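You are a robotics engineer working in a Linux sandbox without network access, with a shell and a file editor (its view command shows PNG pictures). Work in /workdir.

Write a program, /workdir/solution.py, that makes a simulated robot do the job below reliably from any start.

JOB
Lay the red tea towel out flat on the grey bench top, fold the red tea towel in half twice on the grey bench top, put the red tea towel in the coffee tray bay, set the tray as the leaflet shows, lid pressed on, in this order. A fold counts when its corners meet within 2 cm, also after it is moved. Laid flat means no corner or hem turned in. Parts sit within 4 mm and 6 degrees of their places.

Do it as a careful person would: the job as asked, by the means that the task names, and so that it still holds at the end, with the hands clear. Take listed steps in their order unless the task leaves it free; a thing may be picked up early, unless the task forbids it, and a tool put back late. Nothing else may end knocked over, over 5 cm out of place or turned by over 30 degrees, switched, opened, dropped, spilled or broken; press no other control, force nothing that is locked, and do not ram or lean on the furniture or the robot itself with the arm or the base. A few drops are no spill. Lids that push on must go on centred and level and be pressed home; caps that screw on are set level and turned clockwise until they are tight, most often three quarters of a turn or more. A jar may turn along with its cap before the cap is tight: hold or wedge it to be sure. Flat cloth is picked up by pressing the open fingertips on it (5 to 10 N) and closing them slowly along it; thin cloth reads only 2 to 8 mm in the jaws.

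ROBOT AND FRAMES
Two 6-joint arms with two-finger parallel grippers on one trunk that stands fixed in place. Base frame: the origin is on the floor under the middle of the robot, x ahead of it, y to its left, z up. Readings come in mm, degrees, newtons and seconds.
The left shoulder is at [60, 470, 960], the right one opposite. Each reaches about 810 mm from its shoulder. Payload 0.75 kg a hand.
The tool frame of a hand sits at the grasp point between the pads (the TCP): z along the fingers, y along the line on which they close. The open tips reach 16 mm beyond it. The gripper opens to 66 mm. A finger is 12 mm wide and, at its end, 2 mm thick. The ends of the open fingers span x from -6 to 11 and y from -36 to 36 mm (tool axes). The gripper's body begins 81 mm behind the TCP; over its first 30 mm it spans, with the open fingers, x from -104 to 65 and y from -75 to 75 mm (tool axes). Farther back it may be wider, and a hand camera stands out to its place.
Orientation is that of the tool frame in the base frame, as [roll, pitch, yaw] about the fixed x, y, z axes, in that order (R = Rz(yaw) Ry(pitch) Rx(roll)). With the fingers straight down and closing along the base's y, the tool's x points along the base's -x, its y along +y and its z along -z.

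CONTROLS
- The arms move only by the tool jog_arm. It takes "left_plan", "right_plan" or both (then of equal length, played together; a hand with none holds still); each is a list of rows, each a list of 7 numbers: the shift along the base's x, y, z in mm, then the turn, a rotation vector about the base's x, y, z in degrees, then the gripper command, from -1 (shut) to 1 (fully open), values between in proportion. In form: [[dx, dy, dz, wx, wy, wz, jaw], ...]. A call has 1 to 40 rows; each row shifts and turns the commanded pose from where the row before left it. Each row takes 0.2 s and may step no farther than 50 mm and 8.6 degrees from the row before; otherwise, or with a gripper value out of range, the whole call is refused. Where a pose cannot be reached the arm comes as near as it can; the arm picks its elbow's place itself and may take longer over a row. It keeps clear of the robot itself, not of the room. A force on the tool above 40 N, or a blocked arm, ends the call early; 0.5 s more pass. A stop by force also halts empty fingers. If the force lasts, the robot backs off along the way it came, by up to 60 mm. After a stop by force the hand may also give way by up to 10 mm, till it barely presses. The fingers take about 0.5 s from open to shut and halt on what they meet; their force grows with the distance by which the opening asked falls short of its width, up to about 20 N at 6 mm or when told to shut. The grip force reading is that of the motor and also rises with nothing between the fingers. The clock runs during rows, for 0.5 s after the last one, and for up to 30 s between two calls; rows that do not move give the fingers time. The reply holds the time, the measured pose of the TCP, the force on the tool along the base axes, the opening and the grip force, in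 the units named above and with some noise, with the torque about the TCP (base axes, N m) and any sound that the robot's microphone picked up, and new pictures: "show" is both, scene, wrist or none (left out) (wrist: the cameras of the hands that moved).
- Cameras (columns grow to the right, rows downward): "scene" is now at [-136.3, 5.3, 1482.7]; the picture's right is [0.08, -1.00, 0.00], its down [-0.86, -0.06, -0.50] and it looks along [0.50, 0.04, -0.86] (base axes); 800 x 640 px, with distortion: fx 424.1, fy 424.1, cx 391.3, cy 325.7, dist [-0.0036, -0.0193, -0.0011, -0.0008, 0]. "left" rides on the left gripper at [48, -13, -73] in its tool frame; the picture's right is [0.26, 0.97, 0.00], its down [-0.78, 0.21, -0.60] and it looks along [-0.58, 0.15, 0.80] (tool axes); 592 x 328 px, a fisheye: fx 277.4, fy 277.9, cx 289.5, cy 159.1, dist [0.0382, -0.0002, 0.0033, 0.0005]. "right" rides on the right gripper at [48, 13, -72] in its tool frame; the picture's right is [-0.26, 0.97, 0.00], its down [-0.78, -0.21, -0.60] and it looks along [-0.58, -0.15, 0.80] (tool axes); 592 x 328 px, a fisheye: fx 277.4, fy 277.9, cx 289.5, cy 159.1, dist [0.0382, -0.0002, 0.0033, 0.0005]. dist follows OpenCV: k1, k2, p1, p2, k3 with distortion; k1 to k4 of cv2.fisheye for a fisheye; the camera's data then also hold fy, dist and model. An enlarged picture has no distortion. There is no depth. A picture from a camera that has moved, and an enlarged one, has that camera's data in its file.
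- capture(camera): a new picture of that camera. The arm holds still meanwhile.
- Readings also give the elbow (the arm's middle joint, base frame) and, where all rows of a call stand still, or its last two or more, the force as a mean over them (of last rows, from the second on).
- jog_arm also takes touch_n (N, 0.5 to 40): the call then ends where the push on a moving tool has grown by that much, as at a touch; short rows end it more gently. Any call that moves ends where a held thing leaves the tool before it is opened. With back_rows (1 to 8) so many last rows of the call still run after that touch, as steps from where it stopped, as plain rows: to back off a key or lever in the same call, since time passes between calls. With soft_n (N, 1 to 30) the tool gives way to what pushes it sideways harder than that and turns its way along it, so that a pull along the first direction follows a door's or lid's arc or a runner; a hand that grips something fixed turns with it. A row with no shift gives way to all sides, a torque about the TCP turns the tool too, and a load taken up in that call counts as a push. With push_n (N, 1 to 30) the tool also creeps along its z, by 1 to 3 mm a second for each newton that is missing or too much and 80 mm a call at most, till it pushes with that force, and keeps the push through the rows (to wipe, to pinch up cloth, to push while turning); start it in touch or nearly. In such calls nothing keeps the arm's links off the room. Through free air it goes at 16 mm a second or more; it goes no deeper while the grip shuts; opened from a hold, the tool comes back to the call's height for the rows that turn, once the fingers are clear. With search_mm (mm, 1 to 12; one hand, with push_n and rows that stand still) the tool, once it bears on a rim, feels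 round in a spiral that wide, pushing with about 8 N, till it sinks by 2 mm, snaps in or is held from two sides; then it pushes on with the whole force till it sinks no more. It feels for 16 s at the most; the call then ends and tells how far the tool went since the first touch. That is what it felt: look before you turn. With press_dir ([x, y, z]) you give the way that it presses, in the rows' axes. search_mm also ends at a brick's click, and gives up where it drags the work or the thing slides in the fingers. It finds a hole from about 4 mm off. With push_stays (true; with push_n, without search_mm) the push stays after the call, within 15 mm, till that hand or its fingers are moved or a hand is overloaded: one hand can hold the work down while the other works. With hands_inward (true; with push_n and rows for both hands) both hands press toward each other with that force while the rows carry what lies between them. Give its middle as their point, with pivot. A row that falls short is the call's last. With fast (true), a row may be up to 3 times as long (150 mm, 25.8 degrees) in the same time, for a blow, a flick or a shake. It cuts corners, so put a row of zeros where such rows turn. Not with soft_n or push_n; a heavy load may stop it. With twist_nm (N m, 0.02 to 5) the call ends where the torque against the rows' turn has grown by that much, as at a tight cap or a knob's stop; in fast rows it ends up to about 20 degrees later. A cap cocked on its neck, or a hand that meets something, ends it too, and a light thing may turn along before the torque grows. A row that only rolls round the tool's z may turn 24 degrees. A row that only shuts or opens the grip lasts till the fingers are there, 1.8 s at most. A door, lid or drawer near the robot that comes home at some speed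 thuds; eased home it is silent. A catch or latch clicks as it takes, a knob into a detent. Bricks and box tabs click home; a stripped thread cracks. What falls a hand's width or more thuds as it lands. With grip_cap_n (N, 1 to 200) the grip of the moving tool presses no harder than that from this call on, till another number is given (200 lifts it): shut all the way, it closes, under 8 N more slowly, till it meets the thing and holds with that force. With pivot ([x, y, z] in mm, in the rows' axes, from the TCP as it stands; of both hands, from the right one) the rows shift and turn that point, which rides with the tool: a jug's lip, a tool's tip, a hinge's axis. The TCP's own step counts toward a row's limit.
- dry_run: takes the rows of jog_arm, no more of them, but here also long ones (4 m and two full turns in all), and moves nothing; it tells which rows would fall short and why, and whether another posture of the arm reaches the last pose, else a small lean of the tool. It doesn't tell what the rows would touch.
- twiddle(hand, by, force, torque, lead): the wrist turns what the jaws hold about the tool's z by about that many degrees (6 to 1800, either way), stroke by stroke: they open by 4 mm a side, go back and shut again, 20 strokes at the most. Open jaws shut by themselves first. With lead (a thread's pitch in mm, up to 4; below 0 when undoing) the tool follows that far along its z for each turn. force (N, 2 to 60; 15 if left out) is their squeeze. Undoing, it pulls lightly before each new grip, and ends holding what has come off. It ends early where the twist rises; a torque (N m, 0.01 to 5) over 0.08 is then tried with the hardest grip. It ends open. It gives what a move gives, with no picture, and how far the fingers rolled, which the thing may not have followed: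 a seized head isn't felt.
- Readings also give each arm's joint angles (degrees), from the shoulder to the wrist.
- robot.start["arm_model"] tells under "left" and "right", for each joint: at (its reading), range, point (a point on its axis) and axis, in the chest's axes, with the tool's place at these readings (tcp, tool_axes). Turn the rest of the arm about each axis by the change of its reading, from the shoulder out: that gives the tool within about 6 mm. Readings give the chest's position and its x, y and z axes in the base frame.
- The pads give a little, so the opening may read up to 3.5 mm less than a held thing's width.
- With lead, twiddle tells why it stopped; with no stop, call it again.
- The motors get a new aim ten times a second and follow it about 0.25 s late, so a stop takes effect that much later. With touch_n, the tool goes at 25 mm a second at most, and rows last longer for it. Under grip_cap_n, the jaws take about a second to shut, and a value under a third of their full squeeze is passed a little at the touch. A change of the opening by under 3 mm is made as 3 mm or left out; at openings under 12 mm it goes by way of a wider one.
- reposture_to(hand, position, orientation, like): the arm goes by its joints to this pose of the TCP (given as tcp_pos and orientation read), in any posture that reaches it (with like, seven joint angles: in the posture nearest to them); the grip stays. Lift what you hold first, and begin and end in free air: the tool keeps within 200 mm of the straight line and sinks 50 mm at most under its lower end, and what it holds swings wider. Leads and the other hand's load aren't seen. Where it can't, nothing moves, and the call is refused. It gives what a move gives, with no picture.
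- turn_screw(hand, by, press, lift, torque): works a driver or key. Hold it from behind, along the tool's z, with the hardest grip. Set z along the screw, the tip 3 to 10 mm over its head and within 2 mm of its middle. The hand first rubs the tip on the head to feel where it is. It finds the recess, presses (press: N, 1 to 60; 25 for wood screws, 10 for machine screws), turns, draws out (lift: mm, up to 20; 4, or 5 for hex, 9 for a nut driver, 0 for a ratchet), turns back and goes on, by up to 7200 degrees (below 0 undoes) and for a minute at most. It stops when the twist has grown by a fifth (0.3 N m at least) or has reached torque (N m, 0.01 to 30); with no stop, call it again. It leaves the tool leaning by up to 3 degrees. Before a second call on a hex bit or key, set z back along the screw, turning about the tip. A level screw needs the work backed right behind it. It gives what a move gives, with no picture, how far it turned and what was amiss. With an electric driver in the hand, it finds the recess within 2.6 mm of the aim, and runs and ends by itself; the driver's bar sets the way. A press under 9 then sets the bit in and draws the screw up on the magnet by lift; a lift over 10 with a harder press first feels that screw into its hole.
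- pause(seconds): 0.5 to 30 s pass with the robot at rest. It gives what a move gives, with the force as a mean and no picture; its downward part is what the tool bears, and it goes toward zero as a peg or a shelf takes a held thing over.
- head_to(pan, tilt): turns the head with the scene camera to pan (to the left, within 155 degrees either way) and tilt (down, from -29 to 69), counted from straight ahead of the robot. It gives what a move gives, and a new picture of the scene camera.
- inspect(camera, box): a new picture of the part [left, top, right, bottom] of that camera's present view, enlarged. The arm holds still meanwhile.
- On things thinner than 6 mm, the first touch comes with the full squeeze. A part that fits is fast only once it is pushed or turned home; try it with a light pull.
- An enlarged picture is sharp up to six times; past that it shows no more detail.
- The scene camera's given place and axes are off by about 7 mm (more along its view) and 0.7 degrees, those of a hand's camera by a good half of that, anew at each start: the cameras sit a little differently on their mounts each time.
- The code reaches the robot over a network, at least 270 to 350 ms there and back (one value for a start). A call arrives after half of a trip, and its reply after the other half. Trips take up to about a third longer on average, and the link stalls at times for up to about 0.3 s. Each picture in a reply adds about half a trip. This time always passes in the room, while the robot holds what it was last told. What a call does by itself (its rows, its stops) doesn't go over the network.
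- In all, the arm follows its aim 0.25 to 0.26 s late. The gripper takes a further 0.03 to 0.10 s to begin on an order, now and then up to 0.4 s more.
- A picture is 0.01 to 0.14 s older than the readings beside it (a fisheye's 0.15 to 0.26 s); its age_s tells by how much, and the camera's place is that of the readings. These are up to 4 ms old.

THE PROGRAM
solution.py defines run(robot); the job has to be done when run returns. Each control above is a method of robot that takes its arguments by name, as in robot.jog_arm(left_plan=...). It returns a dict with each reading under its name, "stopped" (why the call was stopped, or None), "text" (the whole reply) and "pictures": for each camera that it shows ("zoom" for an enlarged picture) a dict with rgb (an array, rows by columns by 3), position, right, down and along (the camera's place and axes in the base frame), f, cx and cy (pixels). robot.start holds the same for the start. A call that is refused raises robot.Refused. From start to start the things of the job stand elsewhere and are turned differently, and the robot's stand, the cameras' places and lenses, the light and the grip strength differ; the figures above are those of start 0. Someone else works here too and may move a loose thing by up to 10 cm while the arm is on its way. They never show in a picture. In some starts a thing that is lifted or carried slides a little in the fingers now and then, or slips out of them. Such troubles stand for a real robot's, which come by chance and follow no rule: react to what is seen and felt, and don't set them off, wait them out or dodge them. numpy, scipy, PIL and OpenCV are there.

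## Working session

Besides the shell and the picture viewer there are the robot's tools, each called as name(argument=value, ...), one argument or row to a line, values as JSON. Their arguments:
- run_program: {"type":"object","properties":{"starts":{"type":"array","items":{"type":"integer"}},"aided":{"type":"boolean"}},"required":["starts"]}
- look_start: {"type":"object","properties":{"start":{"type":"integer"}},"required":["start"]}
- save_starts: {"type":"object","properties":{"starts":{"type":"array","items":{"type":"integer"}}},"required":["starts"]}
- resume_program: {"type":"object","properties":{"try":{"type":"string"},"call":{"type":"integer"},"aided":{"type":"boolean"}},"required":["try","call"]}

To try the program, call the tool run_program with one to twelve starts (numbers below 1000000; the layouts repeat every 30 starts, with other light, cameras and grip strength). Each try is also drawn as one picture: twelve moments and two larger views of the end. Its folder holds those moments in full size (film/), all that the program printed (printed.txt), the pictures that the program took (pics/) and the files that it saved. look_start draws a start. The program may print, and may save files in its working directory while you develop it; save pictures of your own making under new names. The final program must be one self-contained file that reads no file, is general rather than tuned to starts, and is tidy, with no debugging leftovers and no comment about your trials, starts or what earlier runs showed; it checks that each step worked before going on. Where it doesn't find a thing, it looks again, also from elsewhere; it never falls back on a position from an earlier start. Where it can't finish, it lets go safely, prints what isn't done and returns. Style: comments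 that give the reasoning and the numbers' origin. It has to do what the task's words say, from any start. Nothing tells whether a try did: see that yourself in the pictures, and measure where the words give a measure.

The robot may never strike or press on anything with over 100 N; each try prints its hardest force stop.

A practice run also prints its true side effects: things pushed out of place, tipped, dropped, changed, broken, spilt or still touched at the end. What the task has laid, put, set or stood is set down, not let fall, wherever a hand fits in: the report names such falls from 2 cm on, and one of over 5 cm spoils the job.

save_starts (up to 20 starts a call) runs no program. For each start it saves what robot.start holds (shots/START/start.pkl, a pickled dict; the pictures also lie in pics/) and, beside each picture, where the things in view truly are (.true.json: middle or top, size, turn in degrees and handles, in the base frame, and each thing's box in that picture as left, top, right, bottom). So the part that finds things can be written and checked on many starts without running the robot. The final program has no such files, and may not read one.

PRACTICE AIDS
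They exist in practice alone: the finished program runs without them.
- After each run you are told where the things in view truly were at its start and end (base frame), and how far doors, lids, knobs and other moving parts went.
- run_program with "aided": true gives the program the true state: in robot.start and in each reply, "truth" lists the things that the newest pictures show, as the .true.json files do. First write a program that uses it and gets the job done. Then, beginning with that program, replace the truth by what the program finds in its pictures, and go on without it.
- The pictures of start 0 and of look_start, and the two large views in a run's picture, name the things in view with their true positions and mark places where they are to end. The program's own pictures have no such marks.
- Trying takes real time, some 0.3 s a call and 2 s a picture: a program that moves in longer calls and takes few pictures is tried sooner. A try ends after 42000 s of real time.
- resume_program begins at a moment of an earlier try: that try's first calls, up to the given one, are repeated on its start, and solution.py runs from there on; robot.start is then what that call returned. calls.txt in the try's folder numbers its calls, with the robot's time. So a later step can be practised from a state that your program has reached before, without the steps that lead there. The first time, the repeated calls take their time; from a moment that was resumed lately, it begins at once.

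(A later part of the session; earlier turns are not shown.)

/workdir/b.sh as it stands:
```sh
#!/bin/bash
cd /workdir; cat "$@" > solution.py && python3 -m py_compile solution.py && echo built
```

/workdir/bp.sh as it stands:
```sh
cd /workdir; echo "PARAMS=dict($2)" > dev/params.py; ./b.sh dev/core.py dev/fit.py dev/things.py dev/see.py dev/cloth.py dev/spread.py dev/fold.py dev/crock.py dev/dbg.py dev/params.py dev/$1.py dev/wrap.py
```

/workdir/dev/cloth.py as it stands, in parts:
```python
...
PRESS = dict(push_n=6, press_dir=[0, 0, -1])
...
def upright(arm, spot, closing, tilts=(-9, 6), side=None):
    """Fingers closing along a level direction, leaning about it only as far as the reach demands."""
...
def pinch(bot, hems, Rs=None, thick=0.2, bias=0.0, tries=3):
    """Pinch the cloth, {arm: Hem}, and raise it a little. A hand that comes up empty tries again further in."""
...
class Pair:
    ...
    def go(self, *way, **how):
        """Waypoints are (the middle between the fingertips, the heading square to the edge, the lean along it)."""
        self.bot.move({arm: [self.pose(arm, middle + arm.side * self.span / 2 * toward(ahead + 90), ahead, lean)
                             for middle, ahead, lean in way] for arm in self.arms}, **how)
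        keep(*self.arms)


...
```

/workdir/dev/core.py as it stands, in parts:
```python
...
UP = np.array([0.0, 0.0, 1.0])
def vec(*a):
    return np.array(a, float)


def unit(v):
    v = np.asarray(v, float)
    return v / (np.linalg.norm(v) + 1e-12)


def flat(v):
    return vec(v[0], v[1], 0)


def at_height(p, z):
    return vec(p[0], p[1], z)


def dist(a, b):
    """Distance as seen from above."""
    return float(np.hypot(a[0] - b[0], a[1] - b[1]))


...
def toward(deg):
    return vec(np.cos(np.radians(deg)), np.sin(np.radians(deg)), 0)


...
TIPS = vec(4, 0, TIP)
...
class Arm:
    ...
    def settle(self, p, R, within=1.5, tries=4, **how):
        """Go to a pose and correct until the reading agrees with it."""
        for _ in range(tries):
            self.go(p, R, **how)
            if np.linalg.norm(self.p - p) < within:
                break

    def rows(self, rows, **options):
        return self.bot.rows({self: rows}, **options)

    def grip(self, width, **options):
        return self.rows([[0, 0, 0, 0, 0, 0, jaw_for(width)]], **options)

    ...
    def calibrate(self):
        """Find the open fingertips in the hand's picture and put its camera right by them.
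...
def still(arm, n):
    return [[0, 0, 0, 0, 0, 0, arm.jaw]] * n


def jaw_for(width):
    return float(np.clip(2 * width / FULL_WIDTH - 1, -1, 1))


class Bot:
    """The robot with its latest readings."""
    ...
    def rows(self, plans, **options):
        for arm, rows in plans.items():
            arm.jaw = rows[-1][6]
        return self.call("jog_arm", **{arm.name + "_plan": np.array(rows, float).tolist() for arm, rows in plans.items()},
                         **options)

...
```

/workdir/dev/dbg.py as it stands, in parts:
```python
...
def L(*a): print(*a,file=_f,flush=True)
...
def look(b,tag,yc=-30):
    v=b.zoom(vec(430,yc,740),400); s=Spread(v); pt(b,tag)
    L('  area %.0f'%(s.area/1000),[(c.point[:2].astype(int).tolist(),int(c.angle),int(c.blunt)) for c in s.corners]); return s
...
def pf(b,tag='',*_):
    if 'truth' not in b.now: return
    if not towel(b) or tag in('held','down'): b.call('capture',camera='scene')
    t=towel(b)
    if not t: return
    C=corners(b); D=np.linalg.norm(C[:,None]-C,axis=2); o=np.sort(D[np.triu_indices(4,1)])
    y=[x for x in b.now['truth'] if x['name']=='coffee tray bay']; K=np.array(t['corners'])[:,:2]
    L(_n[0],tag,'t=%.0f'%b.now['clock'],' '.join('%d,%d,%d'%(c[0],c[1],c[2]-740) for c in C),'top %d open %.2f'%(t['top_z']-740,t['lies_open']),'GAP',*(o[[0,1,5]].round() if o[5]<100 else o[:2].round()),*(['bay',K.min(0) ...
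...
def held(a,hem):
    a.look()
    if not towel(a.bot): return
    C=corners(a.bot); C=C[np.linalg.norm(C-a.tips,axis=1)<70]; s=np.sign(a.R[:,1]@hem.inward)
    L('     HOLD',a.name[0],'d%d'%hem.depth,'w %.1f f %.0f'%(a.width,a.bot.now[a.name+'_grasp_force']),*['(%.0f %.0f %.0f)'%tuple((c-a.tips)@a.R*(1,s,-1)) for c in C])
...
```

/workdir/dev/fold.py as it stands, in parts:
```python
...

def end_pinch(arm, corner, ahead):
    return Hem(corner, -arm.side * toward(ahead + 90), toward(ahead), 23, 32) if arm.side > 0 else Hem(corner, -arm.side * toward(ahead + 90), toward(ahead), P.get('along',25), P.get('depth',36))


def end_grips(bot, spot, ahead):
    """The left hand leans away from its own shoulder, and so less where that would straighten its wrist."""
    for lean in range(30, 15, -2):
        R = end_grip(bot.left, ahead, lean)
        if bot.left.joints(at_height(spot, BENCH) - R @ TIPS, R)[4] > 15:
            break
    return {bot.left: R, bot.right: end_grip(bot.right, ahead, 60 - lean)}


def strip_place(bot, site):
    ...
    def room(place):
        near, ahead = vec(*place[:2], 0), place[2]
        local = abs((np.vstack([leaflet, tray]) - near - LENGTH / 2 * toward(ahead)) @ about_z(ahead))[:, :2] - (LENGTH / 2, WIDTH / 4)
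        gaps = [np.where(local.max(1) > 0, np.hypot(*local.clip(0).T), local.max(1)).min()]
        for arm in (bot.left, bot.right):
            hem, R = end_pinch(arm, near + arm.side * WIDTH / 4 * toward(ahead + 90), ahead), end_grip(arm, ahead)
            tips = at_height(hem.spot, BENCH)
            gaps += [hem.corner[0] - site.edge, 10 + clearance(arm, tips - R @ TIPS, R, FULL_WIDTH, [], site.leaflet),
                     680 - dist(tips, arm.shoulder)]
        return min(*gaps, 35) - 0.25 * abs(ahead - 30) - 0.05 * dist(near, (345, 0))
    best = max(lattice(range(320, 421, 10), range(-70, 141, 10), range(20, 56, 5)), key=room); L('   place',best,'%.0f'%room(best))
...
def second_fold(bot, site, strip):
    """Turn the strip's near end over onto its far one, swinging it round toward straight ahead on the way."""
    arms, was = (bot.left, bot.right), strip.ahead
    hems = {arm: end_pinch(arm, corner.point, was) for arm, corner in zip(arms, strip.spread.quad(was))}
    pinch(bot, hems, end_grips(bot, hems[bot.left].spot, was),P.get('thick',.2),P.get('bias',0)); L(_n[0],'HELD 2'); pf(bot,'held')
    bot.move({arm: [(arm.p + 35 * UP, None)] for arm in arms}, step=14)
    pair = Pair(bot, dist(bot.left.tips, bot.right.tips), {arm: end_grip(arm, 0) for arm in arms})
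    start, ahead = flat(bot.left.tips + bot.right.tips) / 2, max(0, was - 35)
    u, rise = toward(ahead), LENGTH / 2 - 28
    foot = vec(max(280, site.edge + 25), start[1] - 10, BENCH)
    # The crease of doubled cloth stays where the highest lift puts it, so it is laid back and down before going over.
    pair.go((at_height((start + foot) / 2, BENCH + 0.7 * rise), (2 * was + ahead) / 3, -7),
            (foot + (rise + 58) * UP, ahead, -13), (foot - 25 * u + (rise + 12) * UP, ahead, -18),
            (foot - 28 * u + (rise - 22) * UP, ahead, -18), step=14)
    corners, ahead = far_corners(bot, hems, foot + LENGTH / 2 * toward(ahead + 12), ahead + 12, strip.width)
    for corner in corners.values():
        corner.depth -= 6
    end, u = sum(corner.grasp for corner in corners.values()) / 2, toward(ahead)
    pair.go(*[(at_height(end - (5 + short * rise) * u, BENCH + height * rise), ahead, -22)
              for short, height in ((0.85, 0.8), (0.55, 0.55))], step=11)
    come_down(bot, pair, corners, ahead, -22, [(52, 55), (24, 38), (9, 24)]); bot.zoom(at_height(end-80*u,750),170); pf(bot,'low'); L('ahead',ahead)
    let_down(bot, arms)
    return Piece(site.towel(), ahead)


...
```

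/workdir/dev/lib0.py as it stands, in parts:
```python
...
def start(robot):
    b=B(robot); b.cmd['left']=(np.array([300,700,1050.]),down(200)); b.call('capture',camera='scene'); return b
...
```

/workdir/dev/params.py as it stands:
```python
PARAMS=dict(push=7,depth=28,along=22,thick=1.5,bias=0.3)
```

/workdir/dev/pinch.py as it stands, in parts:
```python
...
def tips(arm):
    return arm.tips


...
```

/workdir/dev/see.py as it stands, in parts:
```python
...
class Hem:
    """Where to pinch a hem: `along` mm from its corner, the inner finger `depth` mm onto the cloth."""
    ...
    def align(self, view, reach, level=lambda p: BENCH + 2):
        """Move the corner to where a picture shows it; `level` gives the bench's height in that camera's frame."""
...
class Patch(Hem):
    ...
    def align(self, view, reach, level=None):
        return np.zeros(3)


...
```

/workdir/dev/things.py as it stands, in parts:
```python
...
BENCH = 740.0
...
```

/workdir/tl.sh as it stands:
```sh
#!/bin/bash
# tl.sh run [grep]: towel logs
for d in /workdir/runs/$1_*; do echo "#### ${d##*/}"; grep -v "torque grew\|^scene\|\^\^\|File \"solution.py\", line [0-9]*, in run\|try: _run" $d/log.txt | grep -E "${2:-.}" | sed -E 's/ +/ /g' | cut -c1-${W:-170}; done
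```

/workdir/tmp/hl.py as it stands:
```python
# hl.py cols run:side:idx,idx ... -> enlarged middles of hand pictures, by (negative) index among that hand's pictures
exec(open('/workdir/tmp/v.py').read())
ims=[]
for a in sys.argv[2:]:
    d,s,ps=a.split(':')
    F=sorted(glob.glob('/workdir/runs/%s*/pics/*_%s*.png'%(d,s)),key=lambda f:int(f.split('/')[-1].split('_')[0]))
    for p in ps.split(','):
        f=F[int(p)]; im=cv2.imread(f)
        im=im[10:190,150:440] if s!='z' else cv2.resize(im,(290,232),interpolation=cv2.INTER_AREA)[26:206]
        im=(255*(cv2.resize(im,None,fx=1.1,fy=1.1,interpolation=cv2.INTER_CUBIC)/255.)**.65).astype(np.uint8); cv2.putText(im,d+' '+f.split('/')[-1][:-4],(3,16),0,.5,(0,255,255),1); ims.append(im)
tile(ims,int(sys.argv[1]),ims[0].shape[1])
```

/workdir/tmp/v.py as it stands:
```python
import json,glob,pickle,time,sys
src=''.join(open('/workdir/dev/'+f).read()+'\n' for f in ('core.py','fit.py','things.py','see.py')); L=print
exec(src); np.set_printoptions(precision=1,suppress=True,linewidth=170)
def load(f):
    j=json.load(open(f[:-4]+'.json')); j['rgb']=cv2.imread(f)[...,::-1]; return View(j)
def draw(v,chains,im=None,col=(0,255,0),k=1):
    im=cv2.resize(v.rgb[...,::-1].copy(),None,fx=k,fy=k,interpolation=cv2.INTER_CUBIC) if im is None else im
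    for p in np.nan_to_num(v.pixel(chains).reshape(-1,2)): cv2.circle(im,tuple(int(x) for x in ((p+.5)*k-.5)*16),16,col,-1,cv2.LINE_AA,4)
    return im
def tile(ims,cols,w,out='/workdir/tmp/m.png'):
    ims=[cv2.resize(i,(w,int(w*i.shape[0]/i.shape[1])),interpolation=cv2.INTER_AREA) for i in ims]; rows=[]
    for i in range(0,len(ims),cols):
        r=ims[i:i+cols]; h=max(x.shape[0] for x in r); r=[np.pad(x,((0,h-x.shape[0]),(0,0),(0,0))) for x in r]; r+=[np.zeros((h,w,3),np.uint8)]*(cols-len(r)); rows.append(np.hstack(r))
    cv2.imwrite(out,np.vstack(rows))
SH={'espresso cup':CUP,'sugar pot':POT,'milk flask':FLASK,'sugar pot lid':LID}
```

```bash
cd /workdir; for r in 114 115 116; do ./tl.sh $r; done; python3 tmp/hl.py 4 114:r:-4,-3,-2,-1 115:r:-4,-3,-2,-1 116:r:-4,-3,-2,-1
```

```text
#### 114_start9
 piece [505.9 99.4] 30 403 x 149 fill 0.978
top-bottom [-0.9 6.3 7. ]
 r shift [ 1.9 -15.1] [-1.5 2.6] level 2.4 z 739 off [-0.2 1.2 -0.2]
16 pinched [2.5] [(2.5, 6.3)]
 HOLD r d25 w 2.5 f 6 (6 2 16) (7 2 18)
 HOLD r d25 w 2.5 f 6 (6 -0 15) (8 1 18)
#### 115_start9
 piece [505.9 99.4] 30 403 x 149 fill 0.978
top-bottom [-0.9 6.3 7. ]
 r shift [ 4. -12.7] [-2.9 2.9] level 2.2 z 739 off [ 0.5 0.6 -0.5]
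18 pinched [3.2] [(3.2, 10.6)]
 HOLD r d31 w 3.2 f 11 (13 -3 15) (8 -3 27)
 HOLD r d31 w 3.2 f 12 (12 -3 15) (8 -3 28)
#### 116_start0
 piece [492.8 161.6] 46 403 x 149 fill 0.974
top-bottom [-1.5 -9.9 4. ]
 7 right hand out of reach, approached as far as the arm can: row 4 (row 4: joint 2 at its end (1 is at the shoulder); short by 11.0 mm and 1.0
 r shift [-5.1 13.4] [10. -8.4] level 4.5 z 744 off [-1.1 -0.2 -1. ]
16 pinched [3.5] [(3.2, 4.0)]
 HOLD r d28 w 3.2 f 4 (21 2 13) (18 3 16)
 HOLD r d28 w 3.2 f 4 (21 1 13) (19 2 16)
```

View /workdir/tmp/m.png

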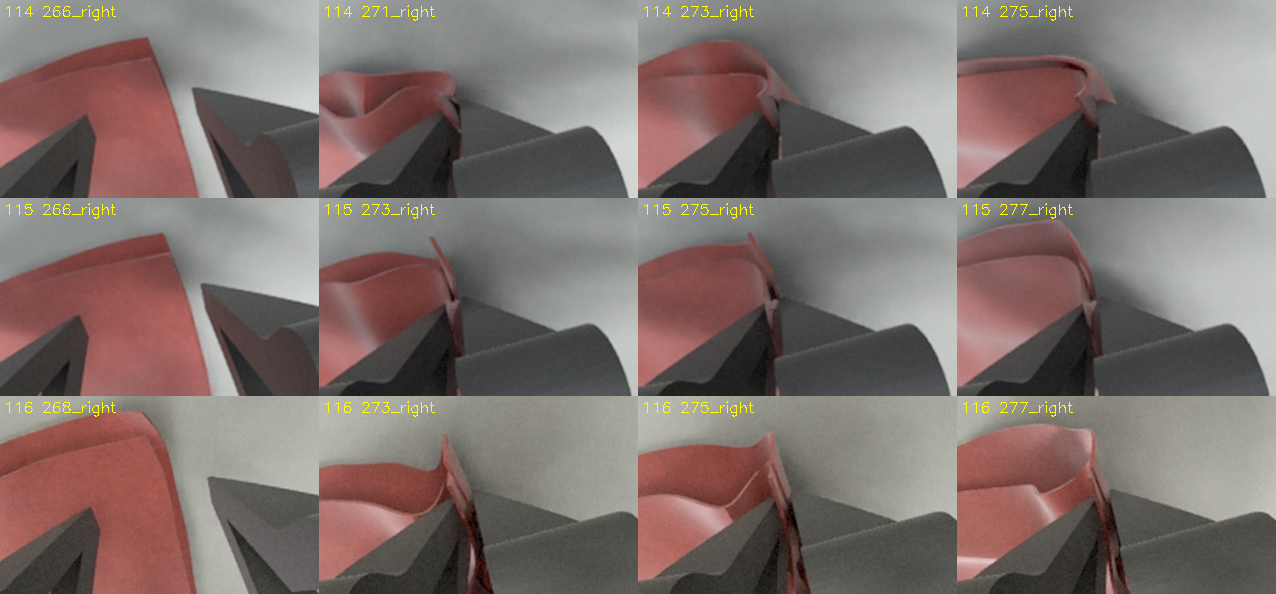

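```bash
cd /workdir; python3 - <<'E'
s=open('dev/fold.py').read()
a=s.index('def end_pinch'); b=s.index('def end_grips')
s=s[:a]+'''def end_pinch(arm, corner, ahead):
    """Only a pinch 25 to 28 mm deep turns both layers' hems up alike; deeper, the lower one buckles and falls behind."""
    return Hem(corner, -arm.side * toward(ahead + 90), toward(ahead), 22, 26 if arm.side < 0 else 30)


'''+s[b:]
s=s.replace('''                     680 - dist(tips, arm.shoulder)]
''','''                     (680 if arm is bot.left else 590) - dist(tips, arm.shoulder)]
''')
s=s.replace('''    pinch(bot, hems, end_grips(bot, hems[bot.left].spot, was),P.get('thick',.2),P.get('bias',0)); L(_n[0],'HELD 2'); pf(bot,'held')
''','''    # The towel's corners are on the right. That hand goes first, as it must stand upright to catch both alike.
    left, right = arms
    Rs = end_grips(bot, hems[left].spot, was)
    pinch(bot, {right: hems[right]}, {right: upright(right, hems[right].spot, toward(was), side=was - 90)}, 1.5, 0.3)
    right.go(right.tips - 16 * UP - Rs[right] @ TIPS, Rs[right], step=8, twist=4)
    pinch(bot, {left: hems[left]}, Rs, 1.5, 0.3); L(_n[0],'HELD 2'); pf(bot,'held')
    right.go(right.p + 16 * UP)
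''')
s=s.replace("foot = vec(max(280, site.edge + 25), start[1] - 10, BENCH)","foot = vec(max(280, site.edge + 25), start[1] - P.get('fy',30), BENCH)")
open('dev/fold.py','w').write(s)
E
./bp.sh e5 "push=7"
```

```text
built
```

resume_program(
  try="runs/094_start9",
  call=214,
  aided=true,
)

```text
start 9: the program ran to its end; ended at 485 s after 54 calls; force stops 0; side effects: none; picture: runs/117_start9/film.png
truly, at the start (base frame, mm): red tea towel middle [477.0, 296.0, 763.0], its own corners [[499.0, 344.0, 741.0], [571.0, 237.0, 761.0], [451.0, 289.0, 802.0], [436.0, 391.0, 741.0]], 27% lying open; grey bench top top [625.0, 10.0, 740.0], turned -90.0 degrees; coffee tray bay top [445.0, -17.0, 745.0], turned -90.0 degrees; espresso cup middle [315.0, -348.0, 777.0], turned -90.0 degrees; espresso cup middle [399.0, -348.0, 777.0], turned -90.0 degrees; espresso cup middle [323.0, -441.0, 777.0], turned -73.0 degrees; espresso cup middle [447.0, -428.0, 777.0], turned 95.0 degrees; sugar pot middle [483.0, -348.0, 779.0], turned -90.0 degrees; milk flask middle [546.0, -363.0, 786.0], turned 88.0 degrees; sugar pot lid middle [545.0, -440.0, 762.0], turned -10.0 degrees; coffee tray middle [445.0, -100.0, 755.0], turned -90.0 degrees; crockery board middle [435.0, -390.0, 744.0], turned -90.0 degrees
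truly, at the end (base frame, mm): red tea towel middle [405.0, 14.0, 745.0], its own corners [[510.0, -9.0, 741.0], [492.0, -22.0, 758.0], [529.0, 4.0, 743.0], [510.0, -12.0, 742.0]], 27% lying open; grey bench top top [625.0, 10.0, 740.0], turned -90.0 degrees; coffee tray bay top [449.0, 530.0, 745.0], turned -91.0 degrees; espresso cup middle [315.0, -348.0, 777.0], turned -90.0 degrees; espresso cup middle [399.0, -348.0, 777.0], turned -90.0 degrees; espresso cup middle [323.0, -441.0, 777.0], turned -73.0 degrees; espresso cup middle [447.0, -428.0, 777.0], turned 95.0 degrees; sugar pot middle [483.0, -348.0, 779.0], turned -90.0 degrees; milk flask middle [546.0, -363.0, 786.0], turned 88.0 degrees; sugar pot lid middle [545.0, -440.0, 762.0], turned -10.0 degrees; coffee tray middle [447.0, 446.0, 755.0], turned -91.0 degrees; crockery board middle [435.0, -390.0, 744.0], turned -90.0 degrees
```

```bash
cd /workdir; ./tl.sh 117; python3 tmp/hl.py 4 117:r:-4,-3,-2,-1 117:l:-4,-3,-2,-1 117:z:-3,-2,-1
```

```text
#### 117_start9
 piece [505.9 99.4] 30 403 x 149 fill 0.978
 r shift [ 2.8 -14.6] [-1.5 2.6] level 2.2 z 739 off [1.4 1.1 1.5]
18 pinched [3.2] [(3.2, 8.2)]
 HOLD r d26 w 3.2 f 8 (9 -19 8) (6 1 21)
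 l shift [14. -2.2] [ 2.5 -4.3] level 2.3 z 739 off [ 0.3 -0.7 -0.4]
33 pinched [1.6] [(1.6, 27.6)]
 HOLD l d30 w 1.6 f 28
34 HELD 2
35 held t=452 702,136,1 386,-61,13 401,-53,12 703,133,2 top 55 open 0.48 GAP 3.0 17.0
 end 0.45 [485.3 60.1] 23 guess off [13.5 44.9]
 aim [-7. -4.] [-18.4 -7.8]
 aim [0.9 0.4] [-0.9 -0.4]
 lean [-18.5 -28.9] [ 9.9 40.3]
48 low t=473 510,-9,1 447,-27,41 476,-26,35 510,-12,2 top 54 open 0.25 GAP 3.0 30.0 77.0
ahead 23
 piece [416. 25.] 26 215 x 156 fill 0.932
54 FOLD2 UV (0 0 1) (-22 -4 18) (23 4 3) (-1 -3 2) top 38 MAX 48
```

View /workdir/tmp/m.png

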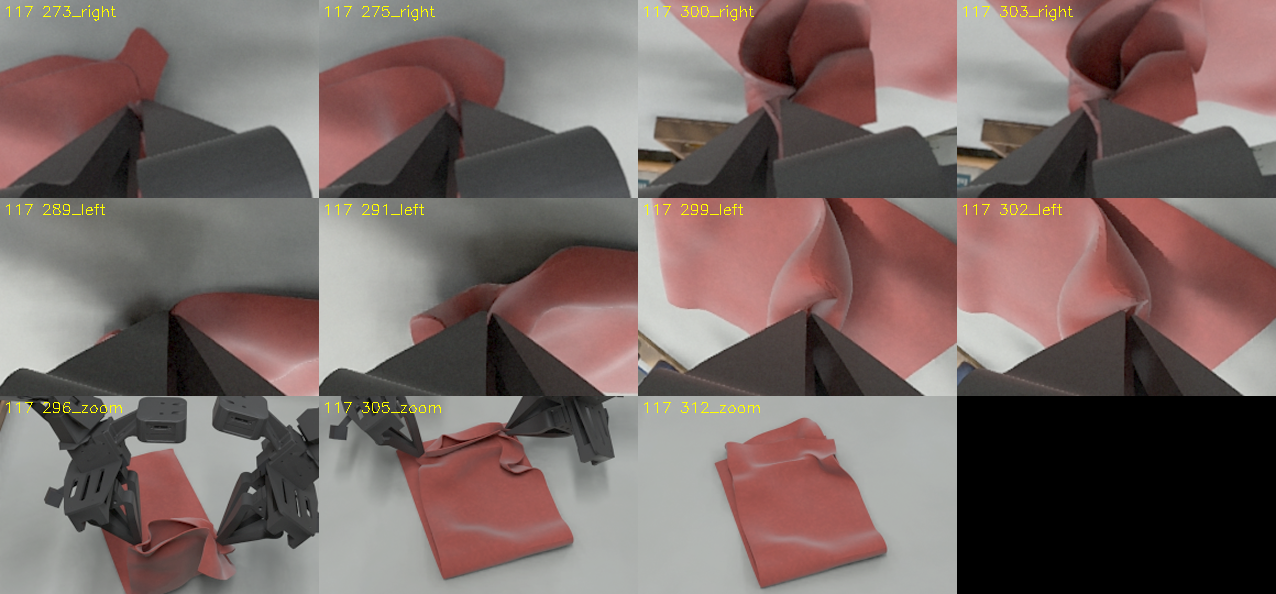

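```bash
cd /workdir; sed -n '218,232p' runs/112_start9/calls.txt | cut -c1-110; sed -n '222,230p' runs/116_start0/calls.txt | cut -c1-110; cat > dev/e11.py <<'E'
def run(robot):
    P.update(PARAMS)
    bot=Bot(robot); arm=bot.right; arm.jaw=jaw_for(arm.width); R=arm.R; touch=arm.tips[2]-14
    u=unit(flat(R[:,1])); u*=np.sign(u[0]); v=np.cross(UP,u)
    hem=Hem(arm.tips-22*v-7*u,v,u,P['along'],P['depth']); press=dict(PRESS,push_n=P['push'])
    if P.get('cap'): press['grip_cap_n']=P['cap']
    arm.calibrate()
    def over(z): return at_height(hem.spot,z)-R@TIPS,R
    for k in range(P.get('n',1)):
        if k: arm.go(*over(touch+22),step=8); arm.grip(hem.width); arm.go(*over(touch+14))
        slope=R[2,1]*flat(R[:,1]); lev=lambda p: touch+(p-arm.tips)@slope
        f=hem.align(arm.look(),15,lev)
        arm.settle(*over(touch+6),step=8,width=hem.width,within=1)
        arm.rows(still(arm,8),**press); c=hem.corner; hem.align(arm.look(),8,lev); inner=arm.tips+arm.width/2*u-hem.corner
        widths=np.append(np.linspace(arm.width,12,7),[0,0,0]); rolls=np.diff(np.degrees(P['thick']/np.maximum(widths,14)))+P['bias']*(np.arange(9)==0)
        arm.rows(still(arm,3)+[[*(less/2*u),*(roll*np.cross(u,UP)),jaw_for(w)] for less,roll,w in zip(-np.diff(widths),rolls,widths[1:])],**press)
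        arm.go(arm.p+30*UP,step=8); L('seen depth %.1f along %.1f'%(inner@u,inner@v),end=''); held(arm,hem)
def L(*a,**k): print(*a,file=_f,flush=True,**k)
E
```

```text
218 399.7 s jog_arm
219 400.0 s capture
220 400.5 s capture
221 402.3 s jog_arm
222 404.3 s jog_arm
223 408.3 s jog_arm
224 410.2 s jog_arm
225 410.5 s capture
226 411.9 s jog_arm
227 413.1 s jog_arm
228 417.5 s jog_arm
229 417.9 s capture
230 420.1 s jog_arm
231 420.4 s capture
232 421.9 s jog_arm
222 419.1 s capture
223 420.9 s jog_arm
224 423.0 s jog_arm
225 427.8 s jog_arm
226 429.7 s jog_arm
227 430.0 s capture
228 431.7 s jog_arm
229 432.9 s jog_arm
230 437.2 s jog_arm
```

```bash
cd /workdir; ./bp.sh e11 "push=13,depth=26,along=22,thick=1.5,bias=0,cap=18,n=2"
```

```text
built
```

resume_program(
  try="runs/112_start9",
  call=224,
  aided=true,
)

```text
start 9: the program ran to its end; ended at 441 s after 22 calls; force stops 0; side effects: ct towel is still touched; picture: runs/118_start9/film.png
truly, at the start (base frame, mm): red tea towel middle [477.0, 296.0, 763.0], its own corners [[499.0, 344.0, 741.0], [571.0, 237.0, 761.0], [451.0, 289.0, 802.0], [436.0, 391.0, 741.0]], 27% lying open; grey bench top top [625.0, 10.0, 740.0], turned -90.0 degrees; coffee tray bay top [445.0, -17.0, 745.0], turned -90.0 degrees; espresso cup middle [315.0, -348.0, 777.0], turned -90.0 degrees; espresso cup middle [399.0, -348.0, 777.0], turned -90.0 degrees; espresso cup middle [323.0, -441.0, 777.0], turned -73.0 degrees; espresso cup middle [447.0, -428.0, 777.0], turned 95.0 degrees; sugar pot middle [483.0, -348.0, 779.0], turned -90.0 degrees; milk flask middle [546.0, -363.0, 786.0], turned 88.0 degrees; sugar pot lid middle [545.0, -440.0, 762.0], turned -10.0 degrees; coffee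 tray middle [445.0, -100.0, 755.0], turned -90.0 degrees; crockery board middle [435.0, -390.0, 744.0], turned -90.0 degrees
truly, at the end (base frame, mm): red tea towel middle [494.0, 74.0, 743.0], its own corners [[693.0, 118.0, 741.0], [384.0, -70.0, 763.0], [379.0, -55.0, 779.0], [694.0, 116.0, 742.0]], 49% lying open; grey bench top top [625.0, 10.0, 740.0], turned -90.0 degrees; coffee tray bay top [449.0, 530.0, 745.0], turned -91.0 degrees; espresso cup middle [315.0, -348.0, 777.0], turned -90.0 degrees; espresso cup middle [399.0, -348.0, 777.0], turned -90.0 degrees; espresso cup middle [323.0, -441.0, 777.0], turned -73.0 degrees; espresso cup middle [447.0, -428.0, 777.0], turned 95.0 degrees; sugar pot middle [483.0, -348.0, 779.0], turned -90.0 degrees; milk flask middle [546.0, -363.0, 786.0], turned 88.0 degrees; crockery board middle [435.0, -390.0, 744.0], turned -90.0 degrees; leaflet middle [763.0, -198.0, 873.0], turned -91.0 degrees; coffee tray middle [447.0, 446.0, 755.0], turned -91.0 degrees
```

```bash
cd /workdir; ./bp.sh e11 "push=13,depth=30,along=22,thick=1.5,bias=0,cap=18,n=2"
```

```text
built
```

resume_program(
  try="runs/112_start9",
  call=224,
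  aided=true,
)

```text
start 9: the program ran to its end; ended at 444 s after 24 calls; force stops 0; side effects: ct towel is still touched; picture: runs/119_start9/film.png
truly, at the start (base frame, mm): red tea towel middle [477.0, 296.0, 763.0], its own corners [[499.0, 344.0, 741.0], [571.0, 237.0, 761.0], [451.0, 289.0, 802.0], [436.0, 391.0, 741.0]], 27% lying open; grey bench top top [625.0, 10.0, 740.0], turned -90.0 degrees; coffee tray bay top [445.0, -17.0, 745.0], turned -90.0 degrees; espresso cup middle [315.0, -348.0, 777.0], turned -90.0 degrees; espresso cup middle [399.0, -348.0, 777.0], turned -90.0 degrees; espresso cup middle [323.0, -441.0, 777.0], turned -73.0 degrees; espresso cup middle [447.0, -428.0, 777.0], turned 95.0 degrees; sugar pot middle [483.0, -348.0, 779.0], turned -90.0 degrees; milk flask middle [546.0, -363.0, 786.0], turned 88.0 degrees; sugar pot lid middle [545.0, -440.0, 762.0], turned -10.0 degrees; coffee tray middle [445.0, -100.0, 755.0], turned -90.0 degrees; crockery board middle [435.0, -390.0, 744.0], turned -90.0 degrees
truly, at the end (base frame, mm): red tea towel middle [487.0, 68.0, 745.0], its own corners [[686.0, 112.0, 741.0], [374.0, -67.0, 767.0], [384.0, -58.0, 785.0], [687.0, 110.0, 742.0]], 48% lying open; grey bench top top [625.0, 10.0, 740.0], turned -90.0 degrees; coffee tray bay top [449.0, 530.0, 745.0], turned -91.0 degrees; espresso cup middle [315.0, -348.0, 777.0], turned -90.0 degrees; espresso cup middle [399.0, -348.0, 777.0], turned -90.0 degrees; espresso cup middle [323.0, -441.0, 777.0], turned -73.0 degrees; espresso cup middle [447.0, -428.0, 777.0], turned 95.0 degrees; sugar pot middle [483.0, -348.0, 779.0], turned -90.0 degrees; milk flask middle [546.0, -363.0, 786.0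], turned 88.0 degrees; crockery board middle [435.0, -390.0, 744.0], turned -90.0 degrees; leaflet middle [763.0, -198.0, 873.0], turned -91.0 degrees; coffee tray middle [447.0, 446.0, 755.0], turned -91.0 degrees
```

```bash
cd /workdir; ./bp.sh e11 "push=13,depth=26,along=30,thick=1.5,bias=0,cap=18,n=2"
```

```text
built
```

resume_program(
  try="runs/112_start9",
  call=224,
  aided=true,
)

```text
start 9: the program ran to its end; ended at 444 s after 24 calls; force stops 0; side effects: ct towel is still touched; picture: runs/120_start9/film.png
truly, at the start (base frame, mm): red tea towel middle [477.0, 296.0, 763.0], its own corners [[499.0, 344.0, 741.0], [571.0, 237.0, 761.0], [451.0, 289.0, 802.0], [436.0, 391.0, 741.0]], 27% lying open; grey bench top top [625.0, 10.0, 740.0], turned -90.0 degrees; coffee tray bay top [445.0, -17.0, 745.0], turned -90.0 degrees; espresso cup middle [315.0, -348.0, 777.0], turned -90.0 degrees; espresso cup middle [399.0, -348.0, 777.0], turned -90.0 degrees; espresso cup middle [323.0, -441.0, 777.0], turned -73.0 degrees; espresso cup middle [447.0, -428.0, 777.0], turned 95.0 degrees; sugar pot middle [483.0, -348.0, 779.0], turned -90.0 degrees; milk flask middle [546.0, -363.0, 786.0], turned 88.0 degrees; sugar pot lid middle [545.0, -440.0, 762.0], turned -10.0 degrees; coffee tray middle [445.0, -100.0, 755.0], turned -90.0 degrees; crockery board middle [435.0, -390.0, 744.0], turned -90.0 degrees
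truly, at the end (base frame, mm): red tea towel middle [498.0, 84.0, 743.0], its own corners [[698.0, 123.0, 741.0], [385.0, -50.0, 760.0], [388.0, -49.0, 777.0], [698.0, 119.0, 742.0]], 49% lying open; grey bench top top [625.0, 10.0, 740.0], turned -90.0 degrees; coffee tray bay top [449.0, 530.0, 745.0], turned -91.0 degrees; espresso cup middle [315.0, -348.0, 777.0], turned -90.0 degrees; espresso cup middle [399.0, -348.0, 777.0], turned -90.0 degrees; espresso cup middle [323.0, -441.0, 777.0], turned -73.0 degrees; espresso cup middle [447.0, -428.0, 777.0], turned 95.0 degrees; sugar pot middle [483.0, -348.0, 779.0], turned -90.0 degrees; milk flask middle [546.0, -363.0, 786.0], turned 88.0 degrees; crockery board middle [435.0, -390.0, 744.0], turned -90.0 degrees; coffee tray middle [447.0, 446.0, 755.0], turned -91.0 degrees; leaflet middle [763.0, -198.0, 873.0], turned -91.0 degrees
```

```bash
cd /workdir; for r in 118 119 120; do ./tl.sh $r; done
```

```text
#### 118_start9
seen depth 36.1 along 23.9 HOLD r d26 w 2.3 f 16 (10 1 16) (6 2 19)
seen depth 32.9 along 24.7 HOLD r d26 w 3.2 f 17 (11 -3 20) (-4 2 35)
#### 119_start9
seen depth 35.6 along 24.0 HOLD r d30 w 2.5 f 17 (8 -1 17) (5 2 19)
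seen depth 41.2 along 24.4 HOLD r d30 w 2.8 f 16 (7 -13 13) (5 3 29)
#### 120_start9
seen depth 29.4 along 29.7 HOLD r d26 w 2.1 f 16 (15 -20 1) (4 1 20)
seen depth 33.3 along 30.7 HOLD r d26 w 2.5 f 17 (12 -2 17) (12 2 34)
```

```bash
cd /workdir; sed -i "s/end=''); held/end=''); L(' skid',(arm.tips-hem.spot)@u,end='') if 0 else 0; held/" dev/e11.py; sed -i "s/        arm.rows(still(arm,8),\*\*press); c=hem.corner;/        t0=arm.tips; arm.rows(still(arm,8),**press); L('skid %.1f %.1f'%((arm.tips-t0)@u,(arm.tips-t0)@v),PARAMS.values(),end=' '); c=hem.corner;/" dev/e11.py; ./bp.sh e11 "push=13,depth=22,along=20,thick=1.5,bias=0,cap=18"
```

```text
built
```

resume_program(
  try="runs/112_start9",
  call=224,
  aided=true,
)

```text
start 9: the program ran to its end; ended at 423 s after 10 calls; force stops 0; side effects: ct towel is still touched; picture: runs/121_start9/film.png
truly, at the start (base frame, mm): red tea towel middle [477.0, 296.0, 763.0], its own corners [[499.0, 344.0, 741.0], [571.0, 237.0, 761.0], [451.0, 289.0, 802.0], [436.0, 391.0, 741.0]], 27% lying open; grey bench top top [625.0, 10.0, 740.0], turned -90.0 degrees; coffee tray bay top [445.0, -17.0, 745.0], turned -90.0 degrees; espresso cup middle [315.0, -348.0, 777.0], turned -90.0 degrees; espresso cup middle [399.0, -348.0, 777.0], turned -90.0 degrees; espresso cup middle [323.0, -441.0, 777.0], turned -73.0 degrees; espresso cup middle [447.0, -428.0, 777.0], turned 95.0 degrees; sugar pot middle [483.0, -348.0, 779.0], turned -90.0 degrees; milk flask middle [546.0, -363.0, 786.0], turned 88.0 degrees; sugar pot lid middle [545.0, -440.0, 762.0], turned -10.0 degrees; coffee tray middle [445.0, -100.0, 755.0], turned -90.0 degrees; crockery board middle [435.0, -390.0, 744.0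], turned -90.0 degrees
truly, at the end (base frame, mm): red tea towel middle [504.0, 91.0, 742.0], its own corners [[706.0, 130.0, 741.0], [383.0, -51.0, 760.0], [381.0, -47.0, 763.0], [707.0, 127.0, 742.0]], 51% lying open; grey bench top top [625.0, 10.0, 740.0], turned -90.0 degrees; coffee tray bay top [449.0, 530.0, 745.0], turned -91.0 degrees; espresso cup middle [315.0, -348.0, 777.0], turned -90.0 degrees; espresso cup middle [399.0, -348.0, 777.0], turned -90.0 degrees; espresso cup middle [323.0, -441.0, 777.0], turned -73.0 degrees; espresso cup middle [447.0, -428.0, 777.0], turned 95.0 degrees; sugar pot middle [483.0, -348.0, 779.0], turned -90.0 degrees; milk flask middle [546.0, -363.0, 786.0], turned 88.0 degrees; crockery board middle [435.0, -390.0, 744.0], turned -90.0 degrees; coffee tray middle [447.0, 446.0, 755.0], turned -91.0 degrees; leaflet middle [763.0, -198.0, 873.0], turned -91.0 degrees
```

```bash
cd /workdir; ./bp.sh e11 "push=13,depth=35,along=20,thick=1.5,bias=0,cap=18"
```

```text
built
```

resume_program(
  try="runs/112_start9",
  call=224,
  aided=true,
)

```text
start 9: the program ran to its end; ended at 425 s after 11 calls; force stops 0; side effects: ct towel is still touched; picture: runs/122_start9/film.png
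truly, at the start (base frame, mm): red tea towel middle [477.0, 296.0, 763.0], its own corners [[499.0, 344.0, 741.0], [571.0, 237.0, 761.0], [451.0, 289.0, 802.0], [436.0, 391.0, 741.0]], 27% lying open; grey bench top top [625.0, 10.0, 740.0], turned -90.0 degrees; coffee tray bay top [445.0, -17.0, 745.0], turned -90.0 degrees; espresso cup middle [315.0, -348.0, 777.0], turned -90.0 degrees; espresso cup middle [399.0, -348.0, 777.0], turned -90.0 degrees; espresso cup middle [323.0, -441.0, 777.0], turned -73.0 degrees; espresso cup middle [447.0, -428.0, 777.0], turned 95.0 degrees; sugar pot middle [483.0, -348.0, 779.0], turned -90.0 degrees; milk flask middle [546.0, -363.0, 786.0], turned 88.0 degrees; sugar pot lid middle [545.0, -440.0, 762.0], turned -10.0 degrees; coffee tray middle [445.0, -100.0, 755.0], turned -90.0 degrees; crockery board middle [435.0, -390.0, 744.0], turned -90.0 degrees
truly, at the end (base frame, mm): red tea towel middle [509.0, 92.0, 744.0], its own corners [[708.0, 132.0, 741.0], [400.0, -46.0, 749.0], [396.0, -50.0, 772.0], [709.0, 131.0, 743.0]], 49% lying open; grey bench top top [625.0, 10.0, 740.0], turned -90.0 degrees; coffee tray bay top [449.0, 530.0, 745.0], turned -91.0 degrees; espresso cup middle [315.0, -348.0, 777.0], turned -90.0 degrees; espresso cup middle [399.0, -348.0, 777.0], turned -90.0 degrees; espresso cup middle [323.0, -441.0, 777.0], turned -73.0 degrees; espresso cup middle [447.0, -428.0, 777.0], turned 95.0 degrees; sugar pot middle [483.0, -348.0, 779.0], turned -90.0 degrees; milk flask middle [546.0, -363.0, 786.0], turned 88.0 degrees; crockery board middle [435.0, -390.0, 744.0], turned -90.0 degrees; leaflet middle [763.0, -198.0, 873.0], turned -91.0 degrees; coffee tray middle [447.0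, 446.0, 755.0], turned -91.0 degrees
```

```bash
cd /workdir; ./bp.sh e11 "push=13,depth=27,along=15,thick=1.5,bias=0,cap=18"
```

```text
built
```

resume_program(
  try="runs/112_start9",
  call=224,
  aided=true,
)

```text
start 9: the program ran to its end; ended at 425 s after 10 calls; force stops 0; side effects: ct towel is still touched; picture: runs/123_start9/film.png
truly, at the start (base frame, mm): red tea towel middle [477.0, 296.0, 763.0], its own corners [[499.0, 344.0, 741.0], [571.0, 237.0, 761.0], [451.0, 289.0, 802.0], [436.0, 391.0, 741.0]], 27% lying open; grey bench top top [625.0, 10.0, 740.0], turned -90.0 degrees; coffee tray bay top [445.0, -17.0, 745.0], turned -90.0 degrees; espresso cup middle [315.0, -348.0, 777.0], turned -90.0 degrees; espresso cup middle [399.0, -348.0, 777.0], turned -90.0 degrees; espresso cup middle [323.0, -441.0, 777.0], turned -73.0 degrees; espresso cup middle [447.0, -428.0, 777.0], turned 95.0 degrees; sugar pot middle [483.0, -348.0, 779.0], turned -90.0 degrees; milk flask middle [546.0, -363.0, 786.0], turned 88.0 degrees; sugar pot lid middle [545.0, -440.0, 762.0], turned -10.0 degrees; coffee tray middle [445.0, -100.0, 755.0], turned -90.0 degrees; crockery board middle [435.0, -390.0, 744.0], turned -90.0 degrees
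truly, at the end (base frame, mm): red tea towel middle [506.0, 91.0, 743.0], its own corners [[708.0, 132.0, 741.0], [381.0, -61.0, 741.0], [390.0, -41.0, 756.0], [709.0, 130.0, 743.0]], 51% lying open; grey bench top top [625.0, 10.0, 740.0], turned -90.0 degrees; coffee tray bay top [449.0, 530.0, 745.0], turned -91.0 degrees; espresso cup middle [315.0, -348.0, 777.0], turned -90.0 degrees; espresso cup middle [399.0, -348.0, 777.0], turned -90.0 degrees; espresso cup middle [323.0, -441.0, 777.0], turned -73.0 degrees; espresso cup middle [447.0, -428.0, 777.0], turned 95.0 degrees; sugar pot middle [483.0, -348.0, 779.0], turned -90.0 degrees; milk flask middle [546.0, -363.0, 786.0], turned 88.0 degrees; crockery board middle [435.0, -390.0, 744.0], turned -90.0 degrees; leaflet middle [763.0, -198.0, 873.0], turned -91.0 degrees; coffee tray middle [447.0, 446.0, 755.0], turned -91.0 degrees
```

```bash
cd /workdir; ./bp.sh e11 "push=13,depth=26,along=20,thick=1.5,bias=0,cap=18"
```

```text
built
```

resume_program(
  try="runs/116_start0",
  call=226,
  aided=true,
)

```text
start 0: the program ran to its end; ended at 445 s after 11 calls; force stops 0; side effects: ct towel is still touched; picture: runs/124_start0/film.png
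truly, at the start (base frame, mm): red tea towel middle [454.0, 464.0, 760.0], its own corners [[468.0, 531.0, 741.0], [540.0, 422.0, 748.0], [477.0, 410.0, 784.0], [369.0, 550.0, 741.0]], 27% lying open; grey bench top top [625.0, 160.0, 740.0], turned -90.0 degrees; coffee tray bay top [445.0, 133.0, 745.0], turned -90.0 degrees; espresso cup middle [314.0, -205.0, 777.0], turned -88.0 degrees; espresso cup middle [398.0, -202.0, 777.0], turned -88.0 degrees; espresso cup middle [584.0, -310.0, 777.0], turned 0.0 degrees; espresso cup middle [396.0, -332.0, 775.0], turned -52.0 degrees; sugar pot middle [482.0, -199.0, 779.0], turned -88.0 degrees; milk flask middle [617.0, -209.0, 782.0], turned -23.0 degrees; sugar pot lid middle [485.0, -283.0, 762.0], turned -88.0 degrees; coffee tray middle [445.0, 50.0, 755.0], turned -90.0 degrees
truly, at the end (base frame, mm): red tea towel middle [502.0, 159.0, 743.0], its own corners [[690.0, 243.0, 741.0], [430.0, -3.0, 750.0], [416.0, 9.0, 756.0], [681.0, 246.0, 743.0]], 50% lying open; grey bench top top [625.0, 160.0, 740.0], turned -90.0 degrees; coffee tray bay top [439.0, 674.0, 745.0], turned -97.0 degrees; espresso cup middle [314.0, -205.0, 777.0], turned -88.0 degrees; espresso cup middle [398.0, -202.0, 777.0], turned -88.0 degrees; espresso cup middle [584.0, -310.0, 777.0], turned 0.0 degrees; espresso cup middle [396.0, -332.0, 775.0], turned -52.0 degrees; sugar pot middle [482.0, -199.0, 779.0], turned -88.0 degrees; milk flask middle [617.0, -209.0, 782.0], turned -23.0 degrees; sugar pot lid middle [485.0, -283.0, 762.0], turned -88.0 degrees; crockery board middle [436.0, -243.0, 744.0], turned -88.0 degrees; coffee tray middle [429.0, 591.0, 755.0], turned -97.0 degrees; leaflet middle [755.0, -30.0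, 873.0], turned -90.0 degrees
```

```bash
cd /workdir; ./bp.sh e11 "push=13,depth=31,along=20,thick=1.5,bias=0,cap=18"
```

```text
built
```

resume_program(
  try="runs/116_start0",
  call=226,
  aided=true,
)

```text
start 0: the program ran to its end; ended at 445 s after 11 calls; force stops 0; side effects: ct towel is still touched; picture: runs/125_start0/film.png
truly, at the start (base frame, mm): red tea towel middle [454.0, 464.0, 760.0], its own corners [[468.0, 531.0, 741.0], [540.0, 422.0, 748.0], [477.0, 410.0, 784.0], [369.0, 550.0, 741.0]], 27% lying open; grey bench top top [625.0, 160.0, 740.0], turned -90.0 degrees; coffee tray bay top [445.0, 133.0, 745.0], turned -90.0 degrees; espresso cup middle [314.0, -205.0, 777.0], turned -88.0 degrees; espresso cup middle [398.0, -202.0, 777.0], turned -88.0 degrees; espresso cup middle [584.0, -310.0, 777.0], turned 0.0 degrees; espresso cup middle [396.0, -332.0, 775.0], turned -52.0 degrees; sugar pot middle [482.0, -199.0, 779.0], turned -88.0 degrees; milk flask middle [617.0, -209.0, 782.0], turned -23.0 degrees; sugar pot lid middle [485.0, -283.0, 762.0], turned -88.0 degrees; coffee tray middle [445.0, 50.0, 755.0], turned -90.0 degrees
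truly, at the end (base frame, mm): red tea towel middle [502.0, 160.0, 743.0], its own corners [[690.0, 243.0, 741.0], [435.0, -1.0, 748.0], [421.0, 8.0, 760.0], [681.0, 246.0, 743.0]], 50% lying open; grey bench top top [625.0, 160.0, 740.0], turned -90.0 degrees; coffee tray bay top [439.0, 674.0, 745.0], turned -97.0 degrees; espresso cup middle [314.0, -205.0, 777.0], turned -88.0 degrees; espresso cup middle [398.0, -202.0, 777.0], turned -88.0 degrees; espresso cup middle [584.0, -310.0, 777.0], turned 0.0 degrees; espresso cup middle [396.0, -332.0, 775.0], turned -52.0 degrees; sugar pot middle [482.0, -199.0, 779.0], turned -88.0 degrees; milk flask middle [617.0, -209.0, 782.0], turned -23.0 degrees; crockery board middle [436.0, -243.0, 744.0], turned -88.0 degrees; leaflet middle [755.0, -30.0, 873.0], turned -90.0 degrees; coffee tray middle [429.0, 591.0, 755.0], turned -97.0 degrees
```

```bash
cd /workdir; for r in 121 122 123 124 125; do ./tl.sh $r; done;  python3 tmp/hl.py 4 118:r:-5,-4 120:r:-5,-4 121:r:-2,-1 122:r:-2,-1 123:r:-2,-1 124:r:-2,-1
```

```text
#### 121_start9
skid 4.2 1.1 dict_values([13, 22, 20, 1.5, 0, 18]) seen depth 27.4 along 20.1 HOLD r d22 w 1.8 f 28 (7 1 15) (3 2 18)
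#### 122_start9
skid 8.0 2.4 dict_values([13, 35, 20, 1.5, 0, 18]) seen depth 43.3 along 20.9 HOLD r d35 w 3.2 f 17 (9 -1 3) (10 -4 26)
#### 123_start9
skid 6.7 1.8 dict_values([13, 27, 15, 1.5, 0, 18]) seen depth 34.7 along 17.0 HOLD r d27 w 2.3 f 16 (7 -19 1) (-6 1 13)
#### 124_start0
skid 6.9 0.6 dict_values([13, 26, 20, 1.5, 0, 18]) seen depth 34.2 along 23.8 HOLD r d26 w 2.6 f 20 (17 2 6) (-3 1 13)
#### 125_start0
skid 7.0 0.5 dict_values([13, 31, 20, 1.5, 0, 18]) seen depth 38.3 along 23.5 HOLD r d31 w 2.6 f 20 (18 3 3) (2 2 16)
```

View /workdir/tmp/m.png

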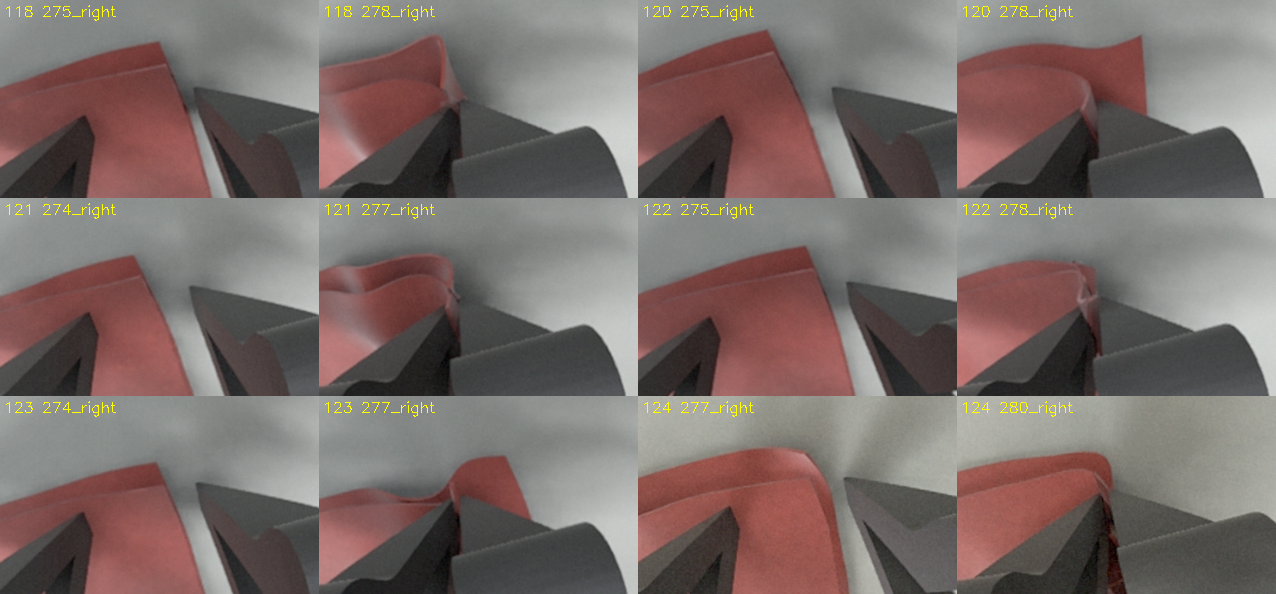

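```bash
cd /workdir; python3 - <<'E'
s=open('dev/e11.py').read()
s=s.replace("def over(z): return at_height(hem.spot,z)-R@TIPS,R","def over(z): return at_height(hem.spot-0.5*P['push']*unit(flat(arm.tips-arm.shoulder)),z)-R@TIPS,R")
s=s.replace("PARAMS.values()","*PARAMS.values()")
s=s.replace("[*(less/2*u),","[*(P.get('sweep',1)*less/2*u),")
open('dev/e11.py','w').write(s)
E
./bp.sh e11 "push=11,depth=26,along=22,thick=2.5,bias=0.6,cap=18"
```

```text
built
```

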